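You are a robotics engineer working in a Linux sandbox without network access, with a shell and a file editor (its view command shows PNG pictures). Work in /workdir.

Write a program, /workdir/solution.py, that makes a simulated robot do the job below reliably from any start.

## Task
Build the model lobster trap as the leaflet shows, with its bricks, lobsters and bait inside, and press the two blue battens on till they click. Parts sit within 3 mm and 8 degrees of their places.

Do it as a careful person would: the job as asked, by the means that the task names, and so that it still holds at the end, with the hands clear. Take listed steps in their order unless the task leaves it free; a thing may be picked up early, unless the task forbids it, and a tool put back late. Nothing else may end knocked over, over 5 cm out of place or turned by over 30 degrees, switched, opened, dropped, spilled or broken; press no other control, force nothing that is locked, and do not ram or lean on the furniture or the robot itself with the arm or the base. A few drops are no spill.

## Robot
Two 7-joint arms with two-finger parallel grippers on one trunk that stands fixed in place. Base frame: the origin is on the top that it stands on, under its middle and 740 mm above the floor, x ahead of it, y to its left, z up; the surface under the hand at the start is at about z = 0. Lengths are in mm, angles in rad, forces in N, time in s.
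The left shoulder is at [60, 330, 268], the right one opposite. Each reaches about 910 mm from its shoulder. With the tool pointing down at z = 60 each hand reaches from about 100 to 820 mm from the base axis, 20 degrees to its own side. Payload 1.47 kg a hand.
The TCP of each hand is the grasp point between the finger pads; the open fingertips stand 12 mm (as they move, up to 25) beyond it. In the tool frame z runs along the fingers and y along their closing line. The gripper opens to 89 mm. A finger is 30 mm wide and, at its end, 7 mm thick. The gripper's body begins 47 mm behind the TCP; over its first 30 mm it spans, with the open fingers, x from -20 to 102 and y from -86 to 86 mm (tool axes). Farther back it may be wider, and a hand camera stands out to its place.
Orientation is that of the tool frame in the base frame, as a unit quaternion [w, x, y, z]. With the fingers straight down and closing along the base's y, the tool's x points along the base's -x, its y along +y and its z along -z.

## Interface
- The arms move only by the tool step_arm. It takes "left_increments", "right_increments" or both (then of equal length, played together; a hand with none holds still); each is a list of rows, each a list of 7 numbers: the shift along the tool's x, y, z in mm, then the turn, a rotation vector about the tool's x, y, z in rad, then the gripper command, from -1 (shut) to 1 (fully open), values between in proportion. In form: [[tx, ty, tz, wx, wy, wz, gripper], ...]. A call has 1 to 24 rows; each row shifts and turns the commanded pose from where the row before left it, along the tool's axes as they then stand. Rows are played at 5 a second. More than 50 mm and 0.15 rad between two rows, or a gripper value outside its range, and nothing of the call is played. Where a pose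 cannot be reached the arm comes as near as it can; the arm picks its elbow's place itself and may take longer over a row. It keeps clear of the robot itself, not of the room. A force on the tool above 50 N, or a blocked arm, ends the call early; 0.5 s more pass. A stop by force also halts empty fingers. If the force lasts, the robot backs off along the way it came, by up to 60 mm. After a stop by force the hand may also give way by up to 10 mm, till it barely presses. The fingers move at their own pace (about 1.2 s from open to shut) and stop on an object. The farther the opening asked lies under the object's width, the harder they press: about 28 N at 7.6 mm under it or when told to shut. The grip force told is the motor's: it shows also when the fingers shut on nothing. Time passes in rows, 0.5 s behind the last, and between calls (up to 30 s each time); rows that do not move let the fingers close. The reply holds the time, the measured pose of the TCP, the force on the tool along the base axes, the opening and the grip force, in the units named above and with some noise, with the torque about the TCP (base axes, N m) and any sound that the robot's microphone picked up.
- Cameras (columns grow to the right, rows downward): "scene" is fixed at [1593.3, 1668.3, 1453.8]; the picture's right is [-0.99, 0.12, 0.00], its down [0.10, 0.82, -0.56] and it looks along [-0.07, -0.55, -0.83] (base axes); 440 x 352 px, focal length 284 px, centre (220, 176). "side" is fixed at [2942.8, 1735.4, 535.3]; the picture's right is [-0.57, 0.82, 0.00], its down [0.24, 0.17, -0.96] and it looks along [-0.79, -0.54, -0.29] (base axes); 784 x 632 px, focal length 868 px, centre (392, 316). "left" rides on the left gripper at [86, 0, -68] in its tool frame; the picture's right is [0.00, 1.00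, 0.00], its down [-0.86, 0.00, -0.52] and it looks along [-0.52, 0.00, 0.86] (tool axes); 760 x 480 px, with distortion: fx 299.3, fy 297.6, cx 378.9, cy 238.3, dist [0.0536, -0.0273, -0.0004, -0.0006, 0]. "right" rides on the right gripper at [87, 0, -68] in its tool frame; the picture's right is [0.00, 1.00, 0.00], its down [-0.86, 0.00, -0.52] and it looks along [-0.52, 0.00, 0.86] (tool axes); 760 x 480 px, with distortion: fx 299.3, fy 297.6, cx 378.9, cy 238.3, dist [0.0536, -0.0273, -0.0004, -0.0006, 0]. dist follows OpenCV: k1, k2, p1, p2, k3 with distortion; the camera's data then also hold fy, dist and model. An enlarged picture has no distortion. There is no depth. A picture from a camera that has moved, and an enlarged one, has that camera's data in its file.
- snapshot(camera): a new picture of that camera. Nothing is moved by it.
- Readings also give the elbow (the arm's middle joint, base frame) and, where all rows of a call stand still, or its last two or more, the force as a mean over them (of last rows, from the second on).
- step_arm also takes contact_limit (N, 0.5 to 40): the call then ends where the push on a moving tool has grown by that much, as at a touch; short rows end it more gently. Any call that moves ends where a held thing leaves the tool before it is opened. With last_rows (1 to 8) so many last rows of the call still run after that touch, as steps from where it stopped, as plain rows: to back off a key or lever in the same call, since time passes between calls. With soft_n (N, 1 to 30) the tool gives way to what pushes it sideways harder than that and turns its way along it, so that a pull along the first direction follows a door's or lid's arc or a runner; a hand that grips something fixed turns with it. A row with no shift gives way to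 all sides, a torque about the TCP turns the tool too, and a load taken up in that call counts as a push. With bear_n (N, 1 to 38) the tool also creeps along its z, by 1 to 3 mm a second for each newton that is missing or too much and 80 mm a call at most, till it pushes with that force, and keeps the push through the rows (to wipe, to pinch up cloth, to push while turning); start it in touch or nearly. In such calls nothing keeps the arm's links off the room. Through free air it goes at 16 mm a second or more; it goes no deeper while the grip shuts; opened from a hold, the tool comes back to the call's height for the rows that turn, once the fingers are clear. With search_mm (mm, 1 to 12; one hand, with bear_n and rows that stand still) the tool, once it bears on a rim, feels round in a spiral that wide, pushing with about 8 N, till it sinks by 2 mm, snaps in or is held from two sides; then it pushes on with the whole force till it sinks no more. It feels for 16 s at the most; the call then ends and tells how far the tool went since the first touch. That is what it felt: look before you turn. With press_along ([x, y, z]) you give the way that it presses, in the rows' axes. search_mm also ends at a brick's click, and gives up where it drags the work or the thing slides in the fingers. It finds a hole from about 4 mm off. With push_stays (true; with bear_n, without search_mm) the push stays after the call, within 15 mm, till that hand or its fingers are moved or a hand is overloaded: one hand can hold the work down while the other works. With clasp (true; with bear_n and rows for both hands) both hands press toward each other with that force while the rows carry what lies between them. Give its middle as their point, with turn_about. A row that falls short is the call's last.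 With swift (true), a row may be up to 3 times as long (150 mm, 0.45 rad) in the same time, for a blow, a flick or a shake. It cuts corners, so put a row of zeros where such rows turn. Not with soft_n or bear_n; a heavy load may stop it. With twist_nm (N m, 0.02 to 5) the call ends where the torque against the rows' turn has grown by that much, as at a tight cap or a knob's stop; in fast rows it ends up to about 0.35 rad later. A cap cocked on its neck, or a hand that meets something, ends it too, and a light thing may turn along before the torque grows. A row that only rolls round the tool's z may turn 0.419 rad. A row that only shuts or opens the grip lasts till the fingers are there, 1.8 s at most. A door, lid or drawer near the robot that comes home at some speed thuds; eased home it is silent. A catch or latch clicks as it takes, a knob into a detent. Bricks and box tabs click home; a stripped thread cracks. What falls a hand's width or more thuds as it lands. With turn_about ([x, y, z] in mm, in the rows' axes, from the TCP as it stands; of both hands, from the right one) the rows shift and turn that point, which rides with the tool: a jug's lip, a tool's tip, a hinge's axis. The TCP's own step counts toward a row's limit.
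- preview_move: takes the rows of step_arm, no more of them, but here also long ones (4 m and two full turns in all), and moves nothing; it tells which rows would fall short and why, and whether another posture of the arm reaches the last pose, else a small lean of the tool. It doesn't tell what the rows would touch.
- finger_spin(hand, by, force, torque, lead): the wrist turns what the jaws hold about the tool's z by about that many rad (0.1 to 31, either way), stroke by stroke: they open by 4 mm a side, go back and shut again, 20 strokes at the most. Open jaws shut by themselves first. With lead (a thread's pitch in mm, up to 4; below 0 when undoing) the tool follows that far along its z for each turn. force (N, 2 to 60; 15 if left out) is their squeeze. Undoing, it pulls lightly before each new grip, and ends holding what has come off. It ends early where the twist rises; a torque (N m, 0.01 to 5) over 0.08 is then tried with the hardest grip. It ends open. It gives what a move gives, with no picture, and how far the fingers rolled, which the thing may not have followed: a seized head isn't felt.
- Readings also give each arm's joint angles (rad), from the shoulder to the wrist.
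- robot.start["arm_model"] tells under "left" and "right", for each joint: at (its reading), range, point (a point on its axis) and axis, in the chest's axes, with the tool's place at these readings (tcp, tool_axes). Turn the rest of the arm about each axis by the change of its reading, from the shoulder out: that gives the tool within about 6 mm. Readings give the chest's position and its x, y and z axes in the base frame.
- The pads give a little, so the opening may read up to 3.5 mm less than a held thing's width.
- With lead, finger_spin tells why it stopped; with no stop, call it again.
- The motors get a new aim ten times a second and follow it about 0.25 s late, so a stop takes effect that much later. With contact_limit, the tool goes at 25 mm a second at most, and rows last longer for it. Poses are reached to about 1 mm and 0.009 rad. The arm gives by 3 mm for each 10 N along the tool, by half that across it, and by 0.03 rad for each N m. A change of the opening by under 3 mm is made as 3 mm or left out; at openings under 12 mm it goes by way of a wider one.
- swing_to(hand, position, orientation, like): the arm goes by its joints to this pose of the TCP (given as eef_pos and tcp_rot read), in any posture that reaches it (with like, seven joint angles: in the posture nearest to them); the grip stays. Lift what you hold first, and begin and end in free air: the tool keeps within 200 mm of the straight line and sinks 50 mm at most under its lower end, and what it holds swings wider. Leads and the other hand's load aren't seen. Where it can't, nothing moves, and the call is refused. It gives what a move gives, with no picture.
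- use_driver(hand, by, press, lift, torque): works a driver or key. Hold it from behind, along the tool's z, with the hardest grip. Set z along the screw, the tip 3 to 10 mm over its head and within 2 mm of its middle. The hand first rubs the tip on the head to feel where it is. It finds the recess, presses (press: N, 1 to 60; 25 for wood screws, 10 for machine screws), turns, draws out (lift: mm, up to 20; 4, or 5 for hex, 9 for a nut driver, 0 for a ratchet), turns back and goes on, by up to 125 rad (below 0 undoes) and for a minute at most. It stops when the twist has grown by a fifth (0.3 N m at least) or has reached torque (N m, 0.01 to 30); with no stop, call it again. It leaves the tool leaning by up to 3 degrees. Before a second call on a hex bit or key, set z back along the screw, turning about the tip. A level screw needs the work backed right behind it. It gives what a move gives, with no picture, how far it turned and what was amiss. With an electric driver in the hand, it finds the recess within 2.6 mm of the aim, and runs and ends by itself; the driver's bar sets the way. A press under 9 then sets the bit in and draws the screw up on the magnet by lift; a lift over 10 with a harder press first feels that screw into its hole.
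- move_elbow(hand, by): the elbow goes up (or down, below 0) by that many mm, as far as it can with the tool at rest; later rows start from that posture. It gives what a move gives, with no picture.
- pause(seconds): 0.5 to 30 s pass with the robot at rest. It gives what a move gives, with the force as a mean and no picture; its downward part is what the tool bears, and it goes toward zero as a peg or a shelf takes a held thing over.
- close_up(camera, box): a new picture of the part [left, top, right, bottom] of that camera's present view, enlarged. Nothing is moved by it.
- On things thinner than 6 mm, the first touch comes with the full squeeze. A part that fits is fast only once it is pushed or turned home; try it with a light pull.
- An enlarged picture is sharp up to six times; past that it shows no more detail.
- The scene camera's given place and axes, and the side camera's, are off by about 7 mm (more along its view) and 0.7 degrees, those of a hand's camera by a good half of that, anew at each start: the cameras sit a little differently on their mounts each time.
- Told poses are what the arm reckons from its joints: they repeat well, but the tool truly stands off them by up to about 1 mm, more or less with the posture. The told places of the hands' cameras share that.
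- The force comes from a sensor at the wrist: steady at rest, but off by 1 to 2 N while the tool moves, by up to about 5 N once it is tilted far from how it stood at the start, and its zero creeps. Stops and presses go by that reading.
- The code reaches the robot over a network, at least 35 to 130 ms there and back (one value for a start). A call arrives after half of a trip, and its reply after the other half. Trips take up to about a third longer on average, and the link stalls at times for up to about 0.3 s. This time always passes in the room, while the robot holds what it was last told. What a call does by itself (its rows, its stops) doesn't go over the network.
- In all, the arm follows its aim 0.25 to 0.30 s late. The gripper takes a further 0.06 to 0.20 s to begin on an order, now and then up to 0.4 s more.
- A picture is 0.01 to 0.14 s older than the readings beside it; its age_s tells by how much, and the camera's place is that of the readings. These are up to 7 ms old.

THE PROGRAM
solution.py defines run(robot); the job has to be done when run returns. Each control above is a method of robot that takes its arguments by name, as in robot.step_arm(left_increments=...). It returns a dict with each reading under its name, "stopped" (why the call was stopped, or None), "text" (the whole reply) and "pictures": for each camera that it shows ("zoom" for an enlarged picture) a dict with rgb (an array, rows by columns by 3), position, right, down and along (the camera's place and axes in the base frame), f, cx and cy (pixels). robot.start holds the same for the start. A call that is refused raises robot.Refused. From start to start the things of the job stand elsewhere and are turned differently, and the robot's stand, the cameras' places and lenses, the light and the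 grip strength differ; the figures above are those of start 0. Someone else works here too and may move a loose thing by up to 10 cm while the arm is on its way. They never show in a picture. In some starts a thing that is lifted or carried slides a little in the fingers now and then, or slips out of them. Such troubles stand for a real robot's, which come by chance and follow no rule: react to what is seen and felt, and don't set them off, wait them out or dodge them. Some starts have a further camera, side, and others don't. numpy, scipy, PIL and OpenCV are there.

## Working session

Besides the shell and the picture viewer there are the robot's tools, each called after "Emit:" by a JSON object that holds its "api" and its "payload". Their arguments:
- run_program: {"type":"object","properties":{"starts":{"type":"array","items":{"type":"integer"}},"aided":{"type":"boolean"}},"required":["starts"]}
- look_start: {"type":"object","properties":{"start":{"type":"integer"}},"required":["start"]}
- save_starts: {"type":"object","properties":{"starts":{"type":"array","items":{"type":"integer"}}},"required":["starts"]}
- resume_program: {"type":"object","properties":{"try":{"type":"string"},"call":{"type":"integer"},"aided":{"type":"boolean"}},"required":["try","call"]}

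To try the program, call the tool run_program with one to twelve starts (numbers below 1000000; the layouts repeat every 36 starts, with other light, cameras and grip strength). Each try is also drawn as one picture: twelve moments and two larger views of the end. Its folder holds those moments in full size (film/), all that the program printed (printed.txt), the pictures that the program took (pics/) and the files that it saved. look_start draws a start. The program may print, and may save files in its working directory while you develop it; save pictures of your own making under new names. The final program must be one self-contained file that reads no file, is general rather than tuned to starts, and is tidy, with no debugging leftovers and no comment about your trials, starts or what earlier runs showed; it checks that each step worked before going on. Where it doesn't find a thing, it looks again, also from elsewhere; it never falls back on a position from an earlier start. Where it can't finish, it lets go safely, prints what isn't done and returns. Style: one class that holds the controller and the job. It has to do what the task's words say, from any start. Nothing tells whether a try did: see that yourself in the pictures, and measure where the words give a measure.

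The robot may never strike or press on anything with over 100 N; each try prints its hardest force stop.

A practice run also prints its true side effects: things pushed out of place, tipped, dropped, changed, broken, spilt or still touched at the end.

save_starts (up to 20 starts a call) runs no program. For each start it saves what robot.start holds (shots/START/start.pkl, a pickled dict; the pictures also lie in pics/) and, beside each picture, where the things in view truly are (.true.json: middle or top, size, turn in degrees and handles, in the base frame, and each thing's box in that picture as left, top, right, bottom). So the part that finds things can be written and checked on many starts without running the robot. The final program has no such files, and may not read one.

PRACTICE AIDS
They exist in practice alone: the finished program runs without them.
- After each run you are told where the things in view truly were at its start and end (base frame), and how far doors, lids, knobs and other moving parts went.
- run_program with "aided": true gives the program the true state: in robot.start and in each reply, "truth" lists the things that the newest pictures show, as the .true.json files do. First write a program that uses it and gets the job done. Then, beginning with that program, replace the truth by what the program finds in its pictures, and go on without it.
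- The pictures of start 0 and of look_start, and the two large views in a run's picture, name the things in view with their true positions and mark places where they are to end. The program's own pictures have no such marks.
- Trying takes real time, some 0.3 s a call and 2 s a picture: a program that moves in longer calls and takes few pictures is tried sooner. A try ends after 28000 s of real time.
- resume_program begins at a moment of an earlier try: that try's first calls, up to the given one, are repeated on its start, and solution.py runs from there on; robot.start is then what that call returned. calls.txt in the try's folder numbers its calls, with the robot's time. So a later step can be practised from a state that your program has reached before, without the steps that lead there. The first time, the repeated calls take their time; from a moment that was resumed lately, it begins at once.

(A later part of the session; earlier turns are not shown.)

```bash
cd /workdir && cat t39.py && cat t57.py && cat t59.py && cat v/fall_base.txt | grep -v "ok$" | sed 's/  */ /g'
```

```text
"regression set for locate_fallen: t39.py part nparts"
from rp import *
import re
from acc import NAMES
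def cases():
    out=[]
    for d in sorted(glob.glob('runs/01[459]_start*')+glob.glob('runs/0[23]*_start*')):
        if not glob.glob('keep/'+d[5:]): continue
        L=[l for l in open(d+'/log.txt') if re.search(r' fallen ',l)]
        if not L or not glob.glob(d+'/truth*.pkl'): continue
        R=Run(d[5:]); npos=nneg=0
        for l in L:
            m=re.search(r'fallen (?:#(\d+))? ([a-z ]+) \[([\d, ]+)\]',l); name=m[2]; k=int(m[1]) if m[1] else max([k for k,r in enumerate(R.fits) if [x[0] for x in r[2]]==eval('['+m[3]+']') and np.shape(r[4])[1:]==(2,)],default=9999)
            if k>=len(R.fits): continue
            form,start,vs,others,area,f=R.fits[k]; tr={}
            if not isinstance(area,np.ndarray) or area.ndim!=2: continue
            for n,*_ in vs:
                try:
                    for t in pickle.load(open(d+'/truth%d.pkl'%n,'rb')):
                        if t['name']==NAMES.get(name,name) and 'centre' in t: tr[tuple(t['centre'])]=1
                except FileNotFoundError: pass
            known=[apply(w,fm.middle) for fm,w,*_ in others if fm.corners.shape==form.corners.shape and np.allclose(fm.corners,form.corners,atol=2)]
            want=[c for c in tr if all(np.linalg.norm(c-q)>12 for q in known) and cv2.pointPolygonTest(np.float32(area),c[:2],True)>0 and c[2]>-20]
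            if want and npos<8: npos+=1; out.append((d[5:],k,name,want))
            elif not want and nneg<2 and name!='batten': nneg+=1; out.append((d[5:],k,name,want))
    return out
if __name__=='__main__':
    import os
    if not os.path.exists('v/cases.pkl'): pickle.dump(cases(),open('v/cases.pkl','wb'))
    C=pickle.load(open('v/cases.pkl','rb')); Rs={}
    if len(sys.argv)==1: print(len(C)); sys.exit()
    for run,k,name,want in C[int(sys.argv[1])::int(sys.argv[2])]:
        if run not in Rs: Rs={run:Run(run)}
        _,start,vs,others,area=Rs[run].args(k); sort=KINDS[name]; t=time.process_time()
        others=[(next((s.shape for s in KINDS.values() if s.shape.corners.shape==f.corners.shape and np.allclose(s.shape.corners,f.corners,atol=2)),f),w,g) for f,w,g in others]
        r=locate_fallen(sort,vs,area,others); t=time.process_time()-t
        err=min([np.linalg.norm(apply(r[0].pose,sort.shape.middle)-c) for c in want],default=999) if r else 999; g=grade(r[0]) if r else 0
        print(run,k,name,'want',np.array(want).ravel().round(),'got',apply(r[0].pose,sort.shape.middle).round() if r else '','g %.2f %.1fs'%(g,t),'FALSE' if g>.775 and err>8 else 'MISS' if want and not(err<=8 and g>.775) else 'ok' if want else 'none',flush=True)
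from rp import *
def true_pose(sort,t,vs,others):
    form=sort.shape; best=[]; rng=np.random.default_rng(0)
    axes=Rotation.random(400000,random_state=0).as_matrix(); axes=np.float32(axes[np.abs(np.degrees(np.arccos(axes[:,2,2]))-t.get('tilt',0))<5][:8000])
    area=np.float32((np.array(t['centre'])+circle(260,12))[:,:2]); maps=[unexplained(v,form,area,others) for v in vs]
    sc=rough_scores(form,np.float32([t['centre']]*len(axes)),axes,vs,maps,3,240)
    fits=[fit_pose(form,placed(sort,upright(axes[k]),np.array(t['centre'])),vs,others,free_doubt(form,2)) for k in np.argsort(-sc)[:40:8]]
    return max(fits,key=grade)
if __name__=='__main__':
  for run,ks in (('035_start264',(173,181)),('035_start273',(151,154,160,165)),('035_start265',(187,190))):
    R=Run(run); sort=KINDS['net frame']
    for k in ks:
        form,start,vs,others,area=R.args(k)
        t=[x for v in vs for f in glob.glob(R.dir+'/truth%d.pkl'%v.n) for x in pickle.load(open(f,'rb')) if x['name']=='net frame']
        if not t: print(run,k,'not in view'); continue
        f=true_pose(sort,t[0],vs,others); maps=[unexplained(v,form,area,others) for v in vs]
        sc=lambda p,b,m:rough_scores(form,np.float32([apply(p,form.middle)]),np.float32([p[:3,:3]]),vs,maps,b,m)[0]
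        print(run,k,t[0]['centre'],t[0].get('tilt'),'true %.2f/%.2f'%(f.share,f.tint),apply(f.pose,form.middle).round(),'ov',overlap(form,f.pose,others),'rough %.3f %.3f %.3f'%(sc(f.pose,5,48),sc(f.pose,5,240),sc(f.pose,1,240)),'found %.3f %.3f %.3f'%(sc(start,5,48),sc(start,5,240),sc(start,1,240)))
from t57 import *
ims=[]
for run,ks in (('035_start265',(135,137)),):
    R=Run(run); sort=KINDS['net frame']; form=sort.shape
    for k in ks:
        _,start,vs,others,area=R.args(k)
        t=[x for v in vs for f in glob.glob(R.dir+'/truth%d.pkl'%v.n) for x in pickle.load(open(f,'rb')) if x['name']=='net frame']
        f=true_pose(sort,t[0],vs,others); maps=[unexplained(v,form,area,others) for v in vs]
        sc=lambda p,b,m:rough_scores(form,np.float32([apply(p,form.middle)]),np.float32([p[:3,:3]]),vs,maps,b,m)[0]
        print(run,k,'true %.2f/%.2f'%(f.share,f.tint),apply(f.pose,form.middle).round(),'ov',overlap(form,f.pose,others),'rough %.3f %.3f %.3f'%(sc(f.pose,5,48),sc(f.pose,5,240),sc(f.pose,1,240)))
        ims+=[draw(v,[(form,f.pose)],others) for v in vs[:2]] if k==135 else []
montage(ims)
033_start184 112 lath want [] got g 0.00 4.8s none
033_start184 135 lath want [] got [550. -88. 26.] g 0.39 4.8s none
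033_start184 94 lath want [ 552. -253. 30.] got [ 550. -149. 31.] g 0.41 5.3s MISS
033_start184 95 lath want [ 552. -253. 30.] got g 0.00 5.4s MISS
033_start190 86 side panel want [553. -34. 55.] got g 0.00 5.1s MISS
033_start192 187 net frame want [476. -94. 67.] got [465. -51. 56.] g 0.61 5.9s MISS
035_start259 96 side panel want [506. 3. 38.] got [490. 3. 36.] g 0.95 5.0s FALSE
035_start264 169 net frame want [459. 261. 72.] got [482. 8. 74.] g 0.48 5.4s MISS
035_start264 173 net frame want [459. 261. 72.] got [464. 263. 55.] g 0.54 4.5s MISS
035_start264 176 net frame want [459. 261. 72.] got [456. 156. 64.] g 0.28 4.9s MISS
035_start264 181 net frame want [459. 261. 72.] got [465. 266. 59.] g 0.55 4.7s MISS
035_start264 184 net frame want [] got [ 510. -108. 70.] g 0.60 4.8s none
035_start264 187 net frame want [] got [497. -89. 77.] g 0.44 5.5s none
035_start264 197 net frame want [459. 261. 72.] got [453. 262. 74.] g 0.77 3.6s MISS
035_start264 201 net frame want [459. 261. 72.] got g 0.00 5.0s MISS
035_start264 216 net frame want [459. 261. 72.] got [474. 264. 61.] g 0.53 5.0s MISS
035_start265 135 net frame want [478. 213. 54.] got g 0.00 5.2s MISS
035_start265 137 net frame want [478. 213. 54.] got g 0.00 4.8s MISS
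035_start265 140 net frame want [478. 213. 54.] got g 0.00 5.1s MISS
035_start265 146 net frame want [] got [734. 367. 20.] g 0.24 4.1s none
035_start265 150 net frame want [] got [223. 635. 35.] g 0.25 4.0s none
035_start265 166 net frame want [478. 213. 54.] got g 0.00 5.1s MISS
035_start265 169 net frame want [478. 213. 54.] got g 0.00 5.4s MISS
035_start273 151 net frame want [ 624. -105. 72.] got [ 526. -134. 55.] g 0.51 5.1s MISS
035_start273 154 net frame want [ 624. -105. 72.] got [ 568. -197. 83.] g 0.44 4.5s MISS
035_start273 160 net frame want [] got [569. -19. 41.] g 0.88 4.4s FALSE
035_start273 165 net frame want [ 624. -105. 72.] got [ 589. -209. 38.] g 0.87 4.5s FALSE
035_start273 169 net frame want [ 624. -105. 72.] got [ 590. -210. 55.] g 0.45 4.7s MISS
035_start273 172 net frame want [ 624. -105. 72.] got [ 591. -196. 61.] g 0.49 4.6s MISS
035_start273 179 net frame want [] got [ 566. -409. 74.] g 0.22 4.1s none
035_start273 192 net frame want [ 624. -105. 72.] got [526. -60. 60.] g 0.39 5.8s MISS
035_start273 205 net frame want [ 624. -105. 72.] got [ 551. -207. 83.] g 0.40 5.8s MISS
```

```bash
cd /workdir && grep -n "def " src/f_job.py | tr '\n' ';' | sed 's/  */ /g' ; echo; cat src/b_parts.py
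```

```text
33:def middle_of(thing):;37:def corners_of(thing, margin=0):;43:def standoff_of(thing, plan):;50:def seated(sort, where, seat):;55:def clicked_home(thing):;59:def levelled(where):;67: def __init__(self, robot):;91: def call(self, control, **arguments):;107: def tool(self, hand):;111: def joints(self, hand):;114: def gap(self, hand):;117: def carries(self, hand):;120: def all_but(self, *skipped):;123: def bodies(self, *skipped):;127: def screens(self, point, *skipped):;132: def loose(self, name=None):;137: def fitted(self):;140: def built(self):;144: def open_seats(self):;149: def note(self, sort, where, stray=False):;153: def forget(self, things):;156: def move_floor(self, where):;161: def set_seat(self, thing, seat):;169: def send(self, hand, rows, **options):;178: def play(self, hand, path, **options):;183: def feel_to(self, hand, target, step=5.0, force=8):;188: def set_fingers(self, hand, opening):;192: def outline(self, hand):;200: def lifted(self, hand, tool, level=CRUISE):;204: def balls(self, hand, joints):;213: def tall(self):;219: def surroundings(self):;224: def margins(self, hand, tools, joints, grounds, others):;232: def route(self, hand, target, low, spacing, berth):;255: def swing(self, hand, target, swivel=0.0):;269: def rise(self, hand, level=CRUISE):;279: def retreat(self, hand):;285: def raise_elbow(self, hand):;294: def travel(self, hand, target, make_way=True, low=None):;314: def hover(self, hand, low, standoff=0):;321: def trying(self, tool):;329: def park(self, hand, make_way=True, far=False):;343: def look(self, hand, points=None):;361: def viewpoints(self, hand, point, distances, elevations, others):;370: def inspect(self, point, radius, count=3, hands=None):;388: def overview(self):;406: def calibrate(self, views):;423: def inset(self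, point):;427: def in_trap(self, point, margin=0):;430: def touches_trap(self, thing):;433: def area_round(self, point, radius):;439: def find_floor(self, views, area, least=0.3):;448: def missing(self, name):;451: def gather(self, scenes, names, least=SEEN, fallen=False):;471: def survey(self):;489: def review(self, point, radius=200, count=3, least=SURE):;515: def fit_seated(self, thing, start, views):;520: def audit(self, views):;522: def sits(part, sights):;536: def refit(self, thing, views, shift):;544: def refind(self, thing, views):;551: def search(self, name):;563: def stance(self, thing, where, among=None, gone=()):;567: def table_room(self, thing):;574: def free_spots(self, thing, axes, room, hands):;593: def layings(self, thing, take, turns, drop):;601: def handover(self, thing, take, give):;614: def detour(self, thing, take, give):;633: def choose(self, sort, goal):;652: def shoving(self, thing):;671: def lying_over(self, thing, where, gone=()):;677: def free(self, thing, where, among, gone):;681: def hindrances(self, thing, where, among=None):;685: def distance(part):;704: def seize(self, thing, plan, check):;708: def approach(distance, step=5.0):;725: def way_out(self, thing, plan):;734: def pick(self, thing, plan, watched):;740: def check(shift=1.5):;757: def hand_over(self, first, second):;761: def check():;780: def lay_down(self, thing, plan):;786: def clear_away(self, thing):;795: def shove(self, hand, tool, shift):;809: def make_room(self, thing, goal):;822: def fetch(self, sort, seat):;839: def faces(self, hand, point):;844: def watch(self, hand, sort, goal, hold):;874: def fit_trap(self, views, shift, start):;881: def fit_load(self, views):;894: def link_views(self, views):;905: def release(self):;912: def set_down(self, goal):;920: def put_back(self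):;929: def insert(self):;960: def lower(self, goal, feel_round):;964: def short():;979: def confirm(self, hand, thing, seat):;990: def press(self, batten):;1018: def secure(self, thing, seat):;1025: def advance(self):;1043: def clear_hands(self, keep):;1057: def recover(self):;1066: def persist(self, action, *arguments):;1078: def stand_back(self):;1084: def build(self):;1102:def run(robot):;


# ---------------------------------------------------------------- the kit (each part's origin lies where it is seated)

SIDES = (-1, 1)
PEGS = (-54, -18, 18, 54)
TRAY_TOP = 18


def floor_shape():
    solids = [box((-129, 129), span(35.5 * n, 31), (0, 5)) for n in range(-2, 3)]
    solids += [box(span(x, 24), (-y, y), (5, 20)) for x, y in ((-115, 90), (0, 72), (115, 90))]
    for x, y, outer, inner, top in ((-57.4, 53, (67.3, 35.6), (57.6, 25.4), 11), (56, 36, (39.8, 22), (27, 9.3), 15)):
        for middle in (-y, y):
            for s in SIDES:
                solids += [box(span(x, outer[0]), (middle + s * inner[1] / 2, middle + s * outer[1] / 2), (5, top)),
                           box((x + s * inner[0] / 2, x + s * outer[0] / 2), span(middle, outer[1]), (5, top))]
    holes = [(x, s * y) for s in SIDES for x, y in ((-115, 80), (-115, 58), (0, 58), (115, 58), (115, 80))]
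    return shape(solids + [lathe(-57.5, 0, [(2, 5), (2, 44), (1, 46)], 8)], [ring(x, y, 20, 3.8) for x, y in holes])


def posts(apart, thickness, height):
    return [part for x in (-apart, apart) for part in (box(span(x, 14), span(0, thickness), (0, height)),
                                                       lathe(x, 0, [(2.2, -12), (3.5, -9.5), (3.5, 0)], 12))]


def frame_shape(rails, pegs, rings):
    return shape(posts(58, 16, 68) + [box((-68, 68), (-8, 8), (68, 82))] + [box((-51, 51), (-2, 2), z) for z in rails]
                 + [lathe(x, 0, [(2.5, 82), (2.5, 96), (1.5, 98)], 12) for x in pegs], rings)


def bevelled(length, width, height, bevel=0.28):
    """A block whose outline is a little smaller than its faces, since its edges are rounded."""
    return box(span(0, length - 2 * bevel), span(0, width - 2 * bevel), (bevel, height - bevel))


def strip_shape(length, width, height, holes, radius, colours):
    rings = [ring(x, 0, z, radius, facing, 0.7) for x in holes for z, facing in ((height, 1), (0, -1))]
    return shape([bevelled(length, width, height)], rings, colours)


def lobster_shape():
    solids = [blob((3.1, 0, 7.8), (17, 10.6, 6.9)), blob((-16.3, 0, 6.1), (6.3, 9.4, 6.4)),
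              blob((-22.3, 0, 5.3), (6.3, 8.8, 5.5)), blob((-28.3, 0, 4.5), (6.3, 8.2, 4.7)),
              blob((-35.3, 0, 2.4), (5.6, 11.2, 2.6)), box((-12, 12), (-3.9, 3.9), (-9, 2))]
    for s in SIDES:
        solids += [blob((17, s * 11.4, 3.8), (8, 2.6, 2.8), s * 0.75),
                   blob((30.4, s * 15.8, 4.8), (11, 6, 4.6), s * -0.22)]
    return shape(solids, colours=("lobster", "brick"))


def buoy_shape():
    profiles = ([(2, -10), (3, -8), (3, 0)], [(7, 0), (7, 12.3)], [(3, 69.5), (3, 80)],
                [(11.8, 12.3), (15, 18), (15, 42), (12.3, 54.5), (4.5, 69.5)])
    return shape([lathe(0, 0, profile) for profile in profiles], colours=("buoy", "paper", "wood"))


def leaflet_shape():
    sheet = solid([(x - back, y, z) for x, z in ((0, 0), (-152, 270)) for y in (-210, 210) for back in (0, 3)], 6)
    backing = solid([(x - back, y, z) for x, z in ((-3, 3), (-143, 252)) for y in (-200, 200) for back in (0, 16)])
    backing.edges = backing.edges[:0]  # it has no edges to show; it tells a drawing of a part from the part itself
    return shape([sheet, backing, box((-193, 0), (-210, 210), (0, 2), 6)], colours=("paper",))


def half_turns(form, axes):
    """The moves that map a shape onto itself: none, and half turns about axes through its middle."""
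    return [pose()] + [pose(form.middle) @ pose(axes=turn(axis * np.pi)) @ pose(-form.middle) for axis in axes]


def lying(form, turns, supports=(0, TRAY_TOP)):
    """The poses of a shape that is turned so and lies on the table or a tray."""
    return [pose(Z * (z - (form.corners @ turn(vector)[2]).min()), turn(vector)) for vector in turns for z in supports]


def grip(axis, width, face, slides, target=None, firm=True):
    """A way to pinch a part: the closing axis, the width there, the box that the pinched faces span, the shifts of
    the fingers that may be tried, the point that they are best centred on, and whether the part can be fitted so."""
    ticks = [np.linspace(low, high, int((high - low) / 1.5) + 1) for low, high in face]
    points = np.stack(np.meshgrid(*ticks), -1).reshape(-1, 3)
    target = points.mean(0) if target is None else target
    return Record(axis=axis, width=width, points=points, slides=slides, target=target, firm=firm)


def kind(name, form, seats=(), flips=(), usual=(), rests=(), grips=(), entry=0.0, round_=False, net=None):
    """A sort of thing: its seats in the trap, the axes of its like turns, how it usually lies, the turns in which it
    can be laid on the table, its grips, and the height over its seat at which it starts to engage. A net is a solid
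    that stops the fingers but hides nothing."""
    skin = np.vstack([thinned(form.edges[:, :3], 900)] + ([surface([net], 4)] if net else []))
    return Record(name=name, shape=form, seats=list(seats), flips=half_turns(form, flips), usual=list(usual),
                  rests=lying(form, rests, [0]), grips=grips, entry=entry, round=round_, skin=skin)


def make_kinds():
    level, side, end = Z * 0, X * np.pi / 2, Y * np.pi / 2
    slotted, across, middle = [pose(Z * TRAY_TOP)], np.pi / 2, (0, 0)
    near, far = (0, -5, 5, -10, 10), (0, -8, 8, -16, 16, -28, 28, -42, 42)
    tray = shape([box((-164.5, 164.5), (-134.5, 134.5), (0, TRAY_TOP), 5)], colours=("tray",))
    tray.inner = thinned(tray.edges[:, :3], 60) * (0.95, 0.94, 0) + Z * (TRAY_TOP - 2)
    bead = shape([lathe(0, 0, [(8, 0), (12, 4), (12, 20), (6, 28)], 24)],
                 [ring(0, 0, 28, 2.7, 1, 0.7), ring(0, 0, 0, 2.7, -1, 0.7)], ("bead", "brick"))
    brick = shape([bevelled(56, 24, 18)], colours=("brick", "lobster"))
    panel = shape(posts(115, 11, 80) + [box((-108, 108), (-2.5, 2.5), (z, z + 16)) for z in (4, 34, 64)])
    end_frame, net_frame = frame_shape([(6, 22), (37, 53)], PEGS, []), frame_shape([(0, 4)], [], [ring(0, 0, 82, 3.3)])
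    lath = strip_shape(256, 18, 8, (-115, 115), 3.05, WOOD)
    batten = strip_shape(136, 16, 10, PEGS, 2.8, ("batten",))
    lobster, buoy = lobster_shape(), buoy_shape()
    bars = [grip(Y, 16, ((-64, 64), middle, (68, 82)), far)]
    bars += [grip(Y, 16, (span(x, 14), middle, (0, 40)), near, firm=False) for x in (-58, 58)]

    def edgewise(low, high, length=50, thickness=4):
        return grip(Z, high - low, ((-length, length), span(0, thickness), ((low + high) / 2,) * 2), far)

    def by_the_end(length, width, height):
        return grip(Y, width, ((length / 2 - 26, length / 2), middle, (0, height)), near + (-20,), firm=False)

    return {sort.name: sort for sort in (
        kind("floor", floor_shape(), usual=[pose()]),
        kind("leaflet", leaflet_shape(), usual=[pose()]),
        kind("tray", tray, flips=[Z], usual=[pose()]),
        kind("bead", bead, [pose((-57.5, 0, 5))], [], lying(bead, [level]), [level, end],
             [grip(Y, 24, ((-3, 3), middle, (4, 20)), near)], 41, True),
        kind("lobster", lobster, [pose((56, s * 36, 15)) for s in SIDES], [], slotted, [level],
             [grip(Y, 21, ((-18, 6), middle, (3, 12)), (0, -2, 2), np.array([-8, 0, 7.5])),
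              grip(Y, 43, ((23, 35), middle, (2, 8)), near, firm=False)]
             + [grip(turn(X * roll) @ Y, width, (length, middle, height), near, firm=False) for roll in (-0.5, 0, 0.5)
                for width, length, height in ((21, (-14, 8), (4, 11)), (20, (-38, -16), (1, 7)))], 9),
        kind("brick", brick, [pose((-57.4, s * 53, 5)) for s in SIDES], [X, Y, Z], lying(brick, [level, side]), [level],
             [grip(Y, 24, ((-28, 28), middle, (0, 18)), far[:7]), grip(X, 56, (middle, (-12, 12), (0, 18)), near),
              grip(Z, 18, ((-28, 28), (-12, 12), (9, 9)), far[:7])], 6),
        kind("side panel", panel, [pose((0, s * 80, 20)) for s in SIDES], [Z], slotted, [side],
             [grip(Y, 5, ((-64, 64), middle, (z, z + 16)), far) for z in (64, 4)]
             + [edgewise(z, z + 16, 64, 5) for z in (4, 34, 64)], 12),
        kind("end frame", end_frame, [pose((s * 115, 0, 20), yaw=across) for s in SIDES], [Z], slotted, [side],
             bars + [edgewise(6, 22), edgewise(37, 53)], 12),
        kind("net frame", net_frame, [pose((0, 0, 20), yaw=across)], [Z], slotted, [side],
             bars + [edgewise(68, 82, 50, 16), edgewise(0, 82, 50, 16)], 12, net=box((-51, 51), (-3, 3), (4, 68))),
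        kind("lath", lath, [pose((0, y, 102)) for y in PEGS], [X, Y, Z], [pose(Z * 26)], [level],
             [grip(Y, 18, ((-64, 64), middle, (0, 8)), far), edgewise(0, 8, 64, 18), by_the_end(256, 18, 8)], 16),
        kind("buoy", buoy, [pose((0, 0, 102))], [], slotted + lying(buoy, [end]), [end],
             [grip(Y, 30, ((-3, 3), middle, (18, 42)), near)], 10, True),
        kind("batten", batten, [pose((s * 115, 0, 112), yaw=across) for s in SIDES], [X, Y, Z],
             lying(batten, [level]), [level],
             [grip(Y, 16, ((-64, 64), middle, (0, 10)), far), edgewise(0, 10, 64, 16), by_the_end(136, 16, 10)], 7))}


KINDS = make_kinds()
# a batten looks the same from both faces, but clicks only with one of them up
SIDED_BATTEN = Record(**{**vars(KINDS["batten"]), "flips": half_turns(KINDS["batten"].shape, [Z])})
# in the order of the leaflet's steps
PARTS = ("bead", "lobster", "brick", "side panel", "end frame", "net frame", "lath", "buoy", "batten")
```

```bash
cd /workdir && sed -n 1,66p src/f_job.py; echo ...; sed -n 120,167p src/f_job.py; echo ...; sed -n 420,562p src/f_job.py
```

```text
# ---------------------------------------------------------------- the controller and the job

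DOWN = np.diag([-1.0, 1.0, -1.0])
REACH = np.array([(60, -760), (920, -760), (920, 760), (60, 760)], np.float32)
SWING_LEVEL = 330
MOST_SWIVEL, MOST_SAG = 1.3, 130
MEETING = np.array([480.0, 0, 200])
GONE, SEEN, SURE = 0.55, 0.7, 0.85
NEARLY_HOME = 4
HARDEST = 41
AWKWARD, REGRIP = 3.5, 2
ATTEMPTS, MOVES = 10, 45
TRUNK = shape([lathe(0, 0, [(60, 0), (60, 900)], 8)] + [lathe(60, 330 * s, [(65, 0), (65, 300)], 8) for s in SIDES])
FIXTURES = {"leaflet": 1, "tray": 2}
MISCALCULATIONS = ArithmeticError, LookupError, ValueError, cv2.error  # what a fit to a bad picture may raise
STOCK = {**FIXTURES, **{name: len(KINDS[name].seats) for name in PARTS}}


class Setback(Exception):
    """Something did not go as planned."""


class NoWay(Setback):
    """An arm can't get to a pose."""


class DeadEnd(Exception):
    """The job can't be finished."""


def middle_of(thing):
    return apply(thing.pose, thing.sort.shape.middle)


def corners_of(thing, margin=0):
    """The corners of a thing's bounding box, widened by a margin."""
    corners = thing.sort.shape.corners
    return apply(thing.pose, box(*zip(corners.min(0) - margin, corners.max(0) + margin), spacing=1e3).corners)


def standoff_of(thing, plan):
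    """How far the hand has to be backed from a hold for its fingers to be clear of the part."""
    way = (backed(plan.tool, 1) - plan.tool)[:3, 3]
    fingers = apply(thing.pose @ plan.flip @ plan.hold, hand_points(plan.opening, plan.opening)[0])
    return max((corners_of(thing) @ way).max() + 10 - (fingers @ way).min(), 15)


def seated(sort, where, seat):
    """Whether a part sits in a seat; a batten stands a little proud till it is pressed."""
    return pose_gap(sort, where, seat) < (4 if sort.name == "batten" else 3)


def clicked_home(thing):
    return thing.seat is not None and thing.sort.name == "batten"


def levelled(where):
    """The nearest pose that stands level on the table."""
    return pose(where[:3, 3] * (1, 1, 0), yaw=np.arctan2(where[1, 0], where[0, 0]))


class TrapBuilder:
    """Builds the model lobster trap: one hand carries each part while the camera of the other one watches."""

...
    def all_but(self, *skipped):
        return [thing for thing in self.things if all(thing is not each for each in skipped)]

    def bodies(self, *skipped):
        """Shapes and poses of the things that stand somewhere, but for the skipped ones."""
        return [(thing.sort.shape, thing.pose) for thing in self.all_but(*skipped, self.load and self.load.thing)]

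    def screens(self, point, *skipped):
        """The bodies that may hide something near a point."""
        return [(form, where, 0) for form, where in self.bodies(*skipped)
                if np.linalg.norm(apply(where, form.middle) - point) < form.radius + 220]

    def loose(self, name=None):
        """The things that are neither in the trap nor in a hand."""
        return [thing for thing in self.all_but(self.floor, self.load and self.load.thing)
                if thing.seat is None and name in (None, thing.sort.name)]

    def fitted(self):
        return [thing for thing in self.things if thing.seat is not None]

    def built(self):
        """The wooden parts of the trap as far as it stands."""
        return [self.floor] + [thing for thing in self.fitted() if thing.sort.shape.colours == WOOD]

    def open_seats(self):
        """The sorts and seats of the parts that aren't fitted, in the leaflet's order."""
        return [(KINDS[name], seat) for name in PARTS for seat in KINDS[name].seats
                if all(thing.seat is not seat for thing in self.things)]

    def note(self, sort, where, stray=False):
        self.things.append(Record(sort=sort, pose=where, seat=None, stray=stray))
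        return self.things[-1]

    def forget(self, things):
        self.things = self.all_but(*things)

    def move_floor(self, where):
        self.floor.pose = levelled(where)
        for thing in self.fitted():
            thing.pose = self.floor.pose @ thing.seat

    def set_seat(self, thing, seat):
        """Notes that a part is fitted into a seat, or into none any more."""
        thing.seat = seat
        self.move_floor(self.floor.pose)
        self.assembly = joined([(each.sort.shape, invert(self.floor.pose) @ each.pose) for each in self.built()])

    # ------------------------------------------------------------ moving the arms
...
        for view in views:
            view.pose = twisted(view.told, self.mount[view.hand])

    def inset(self, point):
        """How far a point lies inside the table's outline."""
        return cv2.pointPolygonTest(np.float32(self.table), (float(point[0]), float(point[1])), True)

    def in_trap(self, point, margin=0):
        return (np.abs(apply(invert(self.floor.pose), point)) < np.abs(self.assembly.corners).max(0) + margin)[:2].all()

    def touches_trap(self, thing):
        return any(self.in_trap(point, 15) for point in apply(thing.pose, thinned(thing.sort.skin, 100)))

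    def area_round(self, point, radius):
        """The part of the table round a point."""
        disc = np.float32((point + circle(radius, 12))[:, :2])
        size, outline = cv2.intersectConvexConvex(disc, np.float32(self.table))
        return outline.reshape(-1, 2) if size > radius ** 2 / 2 else disc

    def find_floor(self, views, area, least=0.3):
        """Looks for the trap in an area and tells whether it is there."""
        fits = locate(kind("floor", self.assembly, usual=[pose()]), 1, views, area, [])
        if not fits or fits[0].share < least:
            return False
        self.floor = self.floor or self.note(KINDS["floor"], fits[0].pose)
        self.move_floor(fits[0].pose)
        return True

    def missing(self, name):
        return STOCK[name] - sum(thing.sort.name == name for thing in self.things)

    def gather(self, scenes, names, least=SEEN, fallen=False):
        """Looks in scenes (views, area) for the missing things of these names. Gives the doubtful finds."""
        added, finds = True, []
        while added:
            others, added, finds = [(form, where, 0) for form, where in self.bodies()], False, []
            for sort in map(KINDS.get, names):
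                for views, area in [scene for scene in scenes if scene[0] and self.missing(sort.name)]:
                    fits = [fit for fit in locate(sort, self.missing(sort.name), views, area, others)
                            if not self.in_trap(apply(fit.pose, sort.shape.middle))]
                    if fallen and sort.seats and not (fits and grade(fits[0]) > SURE + 0.1):
                        fits += locate_fallen(sort, views, area, others)
                    finds += [(sort, fit) for fit in fits if self.inset(apply(fit.pose, sort.shape.middle)) > 10]
            # an end frame has nearly all the edges of the net frame, so it gets the first claim on a place
            finds.sort(key=lambda find: 0.08 * (find[0].name == "net frame") - grade(find[1]))
            for sort, fit in finds:
                if self.missing(sort.name) and grade(fit) > (SURE if added else least) and \
                        not overlap(sort.shape, fit.pose, self.bodies()):
                    added = bool(self.note(sort, fit.pose, fallen))
        return [Record(sort=sort, pose=fit.pose) for sort, fit in finds if sort.seats and grade(fit) > GONE]

    def survey(self):
        """Finds the trap's floor, the trays, the leaflet and the parts."""
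        self.forget(self.loose())
        wide = self.overview()
        self.table = table_outline(wide, REACH)
        if not self.find_floor(wide, self.table):
            raise Setback("the trap's floor isn't to be seen")
        self.calibrate(wide)
        self.gather([(wide, self.table)], FIXTURES)
        self.calibrate(wide + [view for hand in HANDS for view in self.inspect(middle_of(self.floor), 160, 2, [hand])])
        self.bare_table = plan_view(wide, REACH, 0, ("table",))[..., 2] > 0.1
        scenes = [(self.inspect(middle_of(tray), 230), self.area_round(middle_of(tray), 340))
                  for tray in self.loose("tray")]
        self.forget(self.loose("tray"))
        self.gather(scenes, PARTS)
        self.gather(scenes, ("tray",))
        self.gather([(wide, self.table)], ("tray",))

    def review(self, point, radius=200, count=3, least=SURE):
        """Looks afresh at all that stands round a point, and more closely at a doubtful find."""
        point = np.r_[point[:2], 20]
        views = self.inspect(point, radius, count)
        if not views:
            return
        scenes = [(views, self.area_round(point, radius + 60))]
        if np.linalg.norm((middle_of(self.floor) - point)[:2]) < radius + 50:
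            fit = self.fit_trap(views, 3, self.floor.pose)
            wider = self.area_round(point, radius + 150)
            if fit.share > 0.5 or not self.find_floor(views, wider, max(fit.share + 0.1, 0.4)):
                self.move_floor(fit.pose if fit.share > 0.35 else self.floor.pose)
        near = [thing for thing in self.loose() if np.linalg.norm((middle_of(thing) - point)[:2]) < radius]
        gone = [thing for thing in near
                if not (self.refind(thing, views) if thing.stray else self.refit(thing, views, 2))]
        self.forget(gone)
        self.gather(scenes, FIXTURES)
        for thing in gone:
            if thing.sort.name in FIXTURES and self.missing(thing.sort.name):
                self.things.append(thing)
        doubtful = self.gather(scenes, PARTS, least, True)
        if doubtful and least == SURE:
            self.review(middle_of(doubtful[0]), doubtful[0].sort.shape.radius + 55, 4, (SEEN + SURE) / 2)
        if self.jostled and least == SURE and self.in_trap(point):
            self.audit(views)

    def fit_seated(self, thing, start, views):
        form = thing.sort.shape
        return fit_pose(form, start, views, self.screens(middle_of(thing), thing),
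                        doubt(start, 2, 2.5, 2 / form.radius, 3 / form.radius, form.middle))

    def audit(self, views):
        """Once nothing loose can lie on the trap: forgets the fitted parts that two looks don't show in their seats."""
        def sits(part, sights):
            fit = self.fit_seated(part, part.pose, sights)
            shift = apply(fit.pose, part.sort.shape.middle) - middle_of(part)
            return not sights or (grade(fit) > GONE and np.linalg.norm(shift) < 4)

        if any(map(self.missing, PARTS)) or any(self.touches_trap(thing) for thing in self.loose() if thing.sort.seats):
            return
        for thing in self.fitted():
            if not (clicked_home(thing) or self.lying_over(thing, thing.pose) or sits(thing, views)
                    or sits(thing, self.inspect(middle_of(thing), thing.sort.shape.radius + 55, 4))):
                self.set_seat(thing, None)
                self.forget([thing])
        self.jostled = False

    def refit(self, thing, views, shift):
        """Corrects a standing thing's place from views, and tells whether they show it there."""
        fit = fit_pose(thing.sort.shape, thing.pose, views, self.screens(middle_of(thing), thing),
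                       standing_doubt(thing.sort, thing.pose, shift, False))
        if grade(fit) > SEEN:
            thing.pose = fit.pose
        return grade(fit) > SEEN

    def refind(self, thing, views):
        """The same for a thing that may have shifted or tipped in any way."""
        form, others = thing.sort.shape, self.screens(middle_of(thing), thing)
        fit = settle(thing.sort, fit_pose(form, thing.pose, views, others, free_doubt(form, 3)), views, others)
        thing.pose = fit.pose
        return grade(fit) > SURE

    def search(self, name):
        """Looks all over the table, from near the last trouble outward, till no part of a name is missing."""
        spots = [np.array([x, y, 0.0]) for x in (270, 560) for y in (-460, -150, 150, 460) if self.inset((x, y)) > -100]
        for count in (3, 4):
            for spot in sorted(spots, key=lambda each: np.linalg.norm(each - self.focus)):
                if self.missing(name):
                    self.review(spot, count=count)
        if self.missing(name):
            raise DeadEnd(f"a {name} isn't to be found")

    # ------------------------------------------------------------ choosing how to move a part
```

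```bash
cd /workdir && cp -r src src_035 && cat sub.py && grep -n "def doubt" -A12 src/a_geom.py && grep -n "^def shape" -A22 src/a_geom.py && cat rp.py | head -60
```

```text
def sub(f,*pairs):
    f=f if '/' in f else '/workdir/src/'+f
    s=open(f).read()
    for a,b in pairs:
        assert s.count(a)==1,(f,s.count(a),a); s=s.replace(a,b)
    open(f,'w').write(s)
def cut(f,a,b,new):
    "replace from a up to (not including) b"
    f=f if '/' in f else '/workdir/src/'+f
    s=open(f).read(); assert s.count(a)==1,(f,s.count(a),a); i=s.index(a); j=s.index(b,i+len(a)) if b else len(s)
    open(f,'w').write(s[:i]+new+s[j:])
```

```bash
cd /workdir && grep -h "^def doubt" -A10 src/*.py; grep -h "^def shape" -A22 src/*.py; cat rp.py | head -60
```

```text
def doubt(where, shift, rise, spin, tilt, about=None):
    """The sigma of a pose that is unsure sideways, in height, about the vertical and in tilt, round a point of it."""
    back = where[:3, :3].T
    sigma = np.zeros((6, 6))
    sigma[:3, :3], sigma[3:, 3:] = back * (shift, shift, rise), back * (tilt, tilt, spin)
    if about is not None:
        sigma[:3, 3:] = np.cross(about, sigma[3:, 3:].T).T
    return sigma


# ---------------------------------------------------------------- finding shapes on the table
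def shape(solids, rings=(), colours=WOOD):
    """A body made of solids. Its first colour is its own; the others are those that it may also show or pass for."""
    corners = np.vstack([s.corners for s in solids])
    size = np.ptp(corners, axis=0)
    inner = [s.corners.mean(0) + (s.corners - s.corners.mean(0)) * share for s in solids for share in (0.3, 0.6)]
    return Record(solids=solids, corners=corners, edges=np.vstack([s.edges for s in solids] + list(rings)),
                  colours=colours, hue=colours[:1], inner=thinned(np.vstack(inner), 150),
                  middle=corners.min(0) + size / 2, radius=np.linalg.norm(size) / 2)


def joined(bodies):
    """One shape from several, given as (shape, pose)."""
    def moved(rows, where):
        return np.c_[apply(where, rows[:, :3]), (rows[:, 3:12].reshape(-1, 3) @ where[:3, :3].T).reshape(-1, 9),
                     rows[:, 12:]]

    solids = [Record(corners=apply(where, s.corners), planes=s.planes @ invert(where), edges=np.zeros((0, 14)))
              for form, where in bodies for s in form.solids]
    return shape(solids, [moved(form.edges, where) for form, where in bodies])


def thinned(rows, most):
    return rows if len(rows) <= most else rows[np.linspace(0, len(rows) - 1, most).astype(int)]
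"offline access to a run: R=Run('010_start0'); R.view(n); R.fits[k]; R.show(k)"
import sys,pickle,json,glob,time
exec(''.join(open('/workdir/src/'+f+'.py').read() for f in 'a_geom b_parts c_arm d_sight e_plan f_job'.split()))
np.set_printoptions(precision=2,suppress=True,linewidth=170); cv2.setNumThreads(1)
class Run:
    def __init__(s,name):
        s.dir='/workdir/runs/'+name; s.files=sorted(glob.glob('/workdir/keep/'+name+'/*_zoom.png') or glob.glob(s.dir+'/pics/*_zoom.png'),key=lambda f:int(f.split('/')[-1].split('_')[0])); s.meta={}; s.fits=[]; s.poses={}
        U=pickle.Unpickler(open(s.dir+'/fits.pkl','rb'))
        try:
            while 1:
                r=U.load()
                if isinstance(r,tuple): s.fits.append(r); s.poses.update({x[0]:x[1] for x in r[2] if x[0] not in s.poses})
                else: s.meta[r.n]=r
        except (EOFError,pickle.UnpicklingError): pass
        s.files=s.files[len(s.files)-len(s.meta):]
    def view(s,n,where=None,cast=(0,0)):
        m=s.meta[n]; rgb=cv2.imread(s.files[n])[:,:,::-1].copy(); v=view_of(dict(m.picture,rgb=rgb),m.blockers); v.rgb=rgb; v.n=n; v.cast=cast
        v.hand=min(zip(HANDS,m.blockers),key=lambda b:np.linalg.norm((b[1][1]@CAMERA-v.told)[:3,3]))[0]
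        v.pose=where if where is not None else s.poses.get(n,v.told); return v
    def state(s,k=None):
        fs=sorted(glob.glob(s.dir+'/state*.pkl'),key=lambda f:int(f.split('state')[-1][:-4])); d=pickle.load(open(fs[0] if k is None else s.dir+'/state%d.pkl'%k,'rb'))
        b=TrapBuilder.__new__(TrapBuilder); b.arm,b.mount,b.aim,b.opening,b.load=d['arm'],d['mount'],d['aim'],d['opening'],None
        b.bare_table=np.unpackbits(d['bare'])[:np.prod(d['bshape'])].reshape(d['bshape'])>0
        b.table=d.get('table')
        b.focus,b.shunned,b.clicked,b.jostled=MEETING,[],False,False; b.readings=d.get('readings') or fake_readings(b)
        b.things=[Record(sort=SIDED_BATTEN if t[4:]==(True,) else KINDS[t[0]],pose=t[1],seat=None if t[2] is None else min(KINDS[t[0]].seats,key=lambda e:np.linalg.norm((e-t[2])[:2,3])),stray=t[3:4]==(True,)) for t in d['things']]; b.floor=next(t for t in b.things if t.sort.name=='floor')
        b.assembly=joined([(t.sort.shape,invert(b.floor.pose)@t.pose) for t in b.built()]); return b
    def args(s,k):
        form,start,vs,others,sigma,f=s.fits[k]; return form,start,[s.view(*x) for x in vs],others,sigma
    def show(s,*ks):
        ims=[]
        for k in ks:
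            form,start,vs,others,sigma=s.args(k); ims+=[draw(v,[(form,s.fits[k][5].pose)],others) for v in vs]
        montage(ims)
def fake_readings(b):
    r={}
    for h in HANDS:
        x,y,z,w=Rotation.from_matrix(b.aim[h][:3,:3]).as_quat()
        r.update({h+'_tcp_rot':[w,x,y,z],h+'_eef_pos':b.aim[h][:3,3],h+'_joint angles':postures(b.arm[h],b.aim[h][None])[0][0],h+'_finger_gap':b.opening[h]})
    return r
def draw(view,items,others=(),col=(0,255,0)):
    im=view.rgb[:,:,::-1].copy()
    for form,where in items:
        idx=visible_edges(view,form,where,list(others)+[(f,w,-.25) for f,w in items if w is not where],5000)
        for p in project(view,apply(where,form.edges[idx,:3]))[0]: cv2.circle(im,tuple(int(round(c*16)) for c in p),12,col,-1,cv2.LINE_AA,4)
    cv2.putText(im,str(view.n),(5,20),0,.7,(0,255,255),2); return im
def montage(ims,cols=2,out='/workdir/v/a.png'):
    cols=min(cols,len(ims)); ims=ims+[0*ims[0]]*(-len(ims)%cols); im=np.vstack([np.hstack(ims[i:i+cols]) for i in range(0,len(ims),cols)])
    cv2.imwrite(out,im if im.shape[1]<1600 else cv2.resize(im,None,fx=1520/im.shape[1],fy=1520/im.shape[1],interpolation=cv2.INTER_AREA))
if __name__=='__main__':
    R=Run(sys.argv[1])
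    if sys.argv[2]=='v': montage([draw(R.view(int(n)),[]) for n in sys.argv[3:]])
    else: R.show(*map(int,sys.argv[2:]))
```

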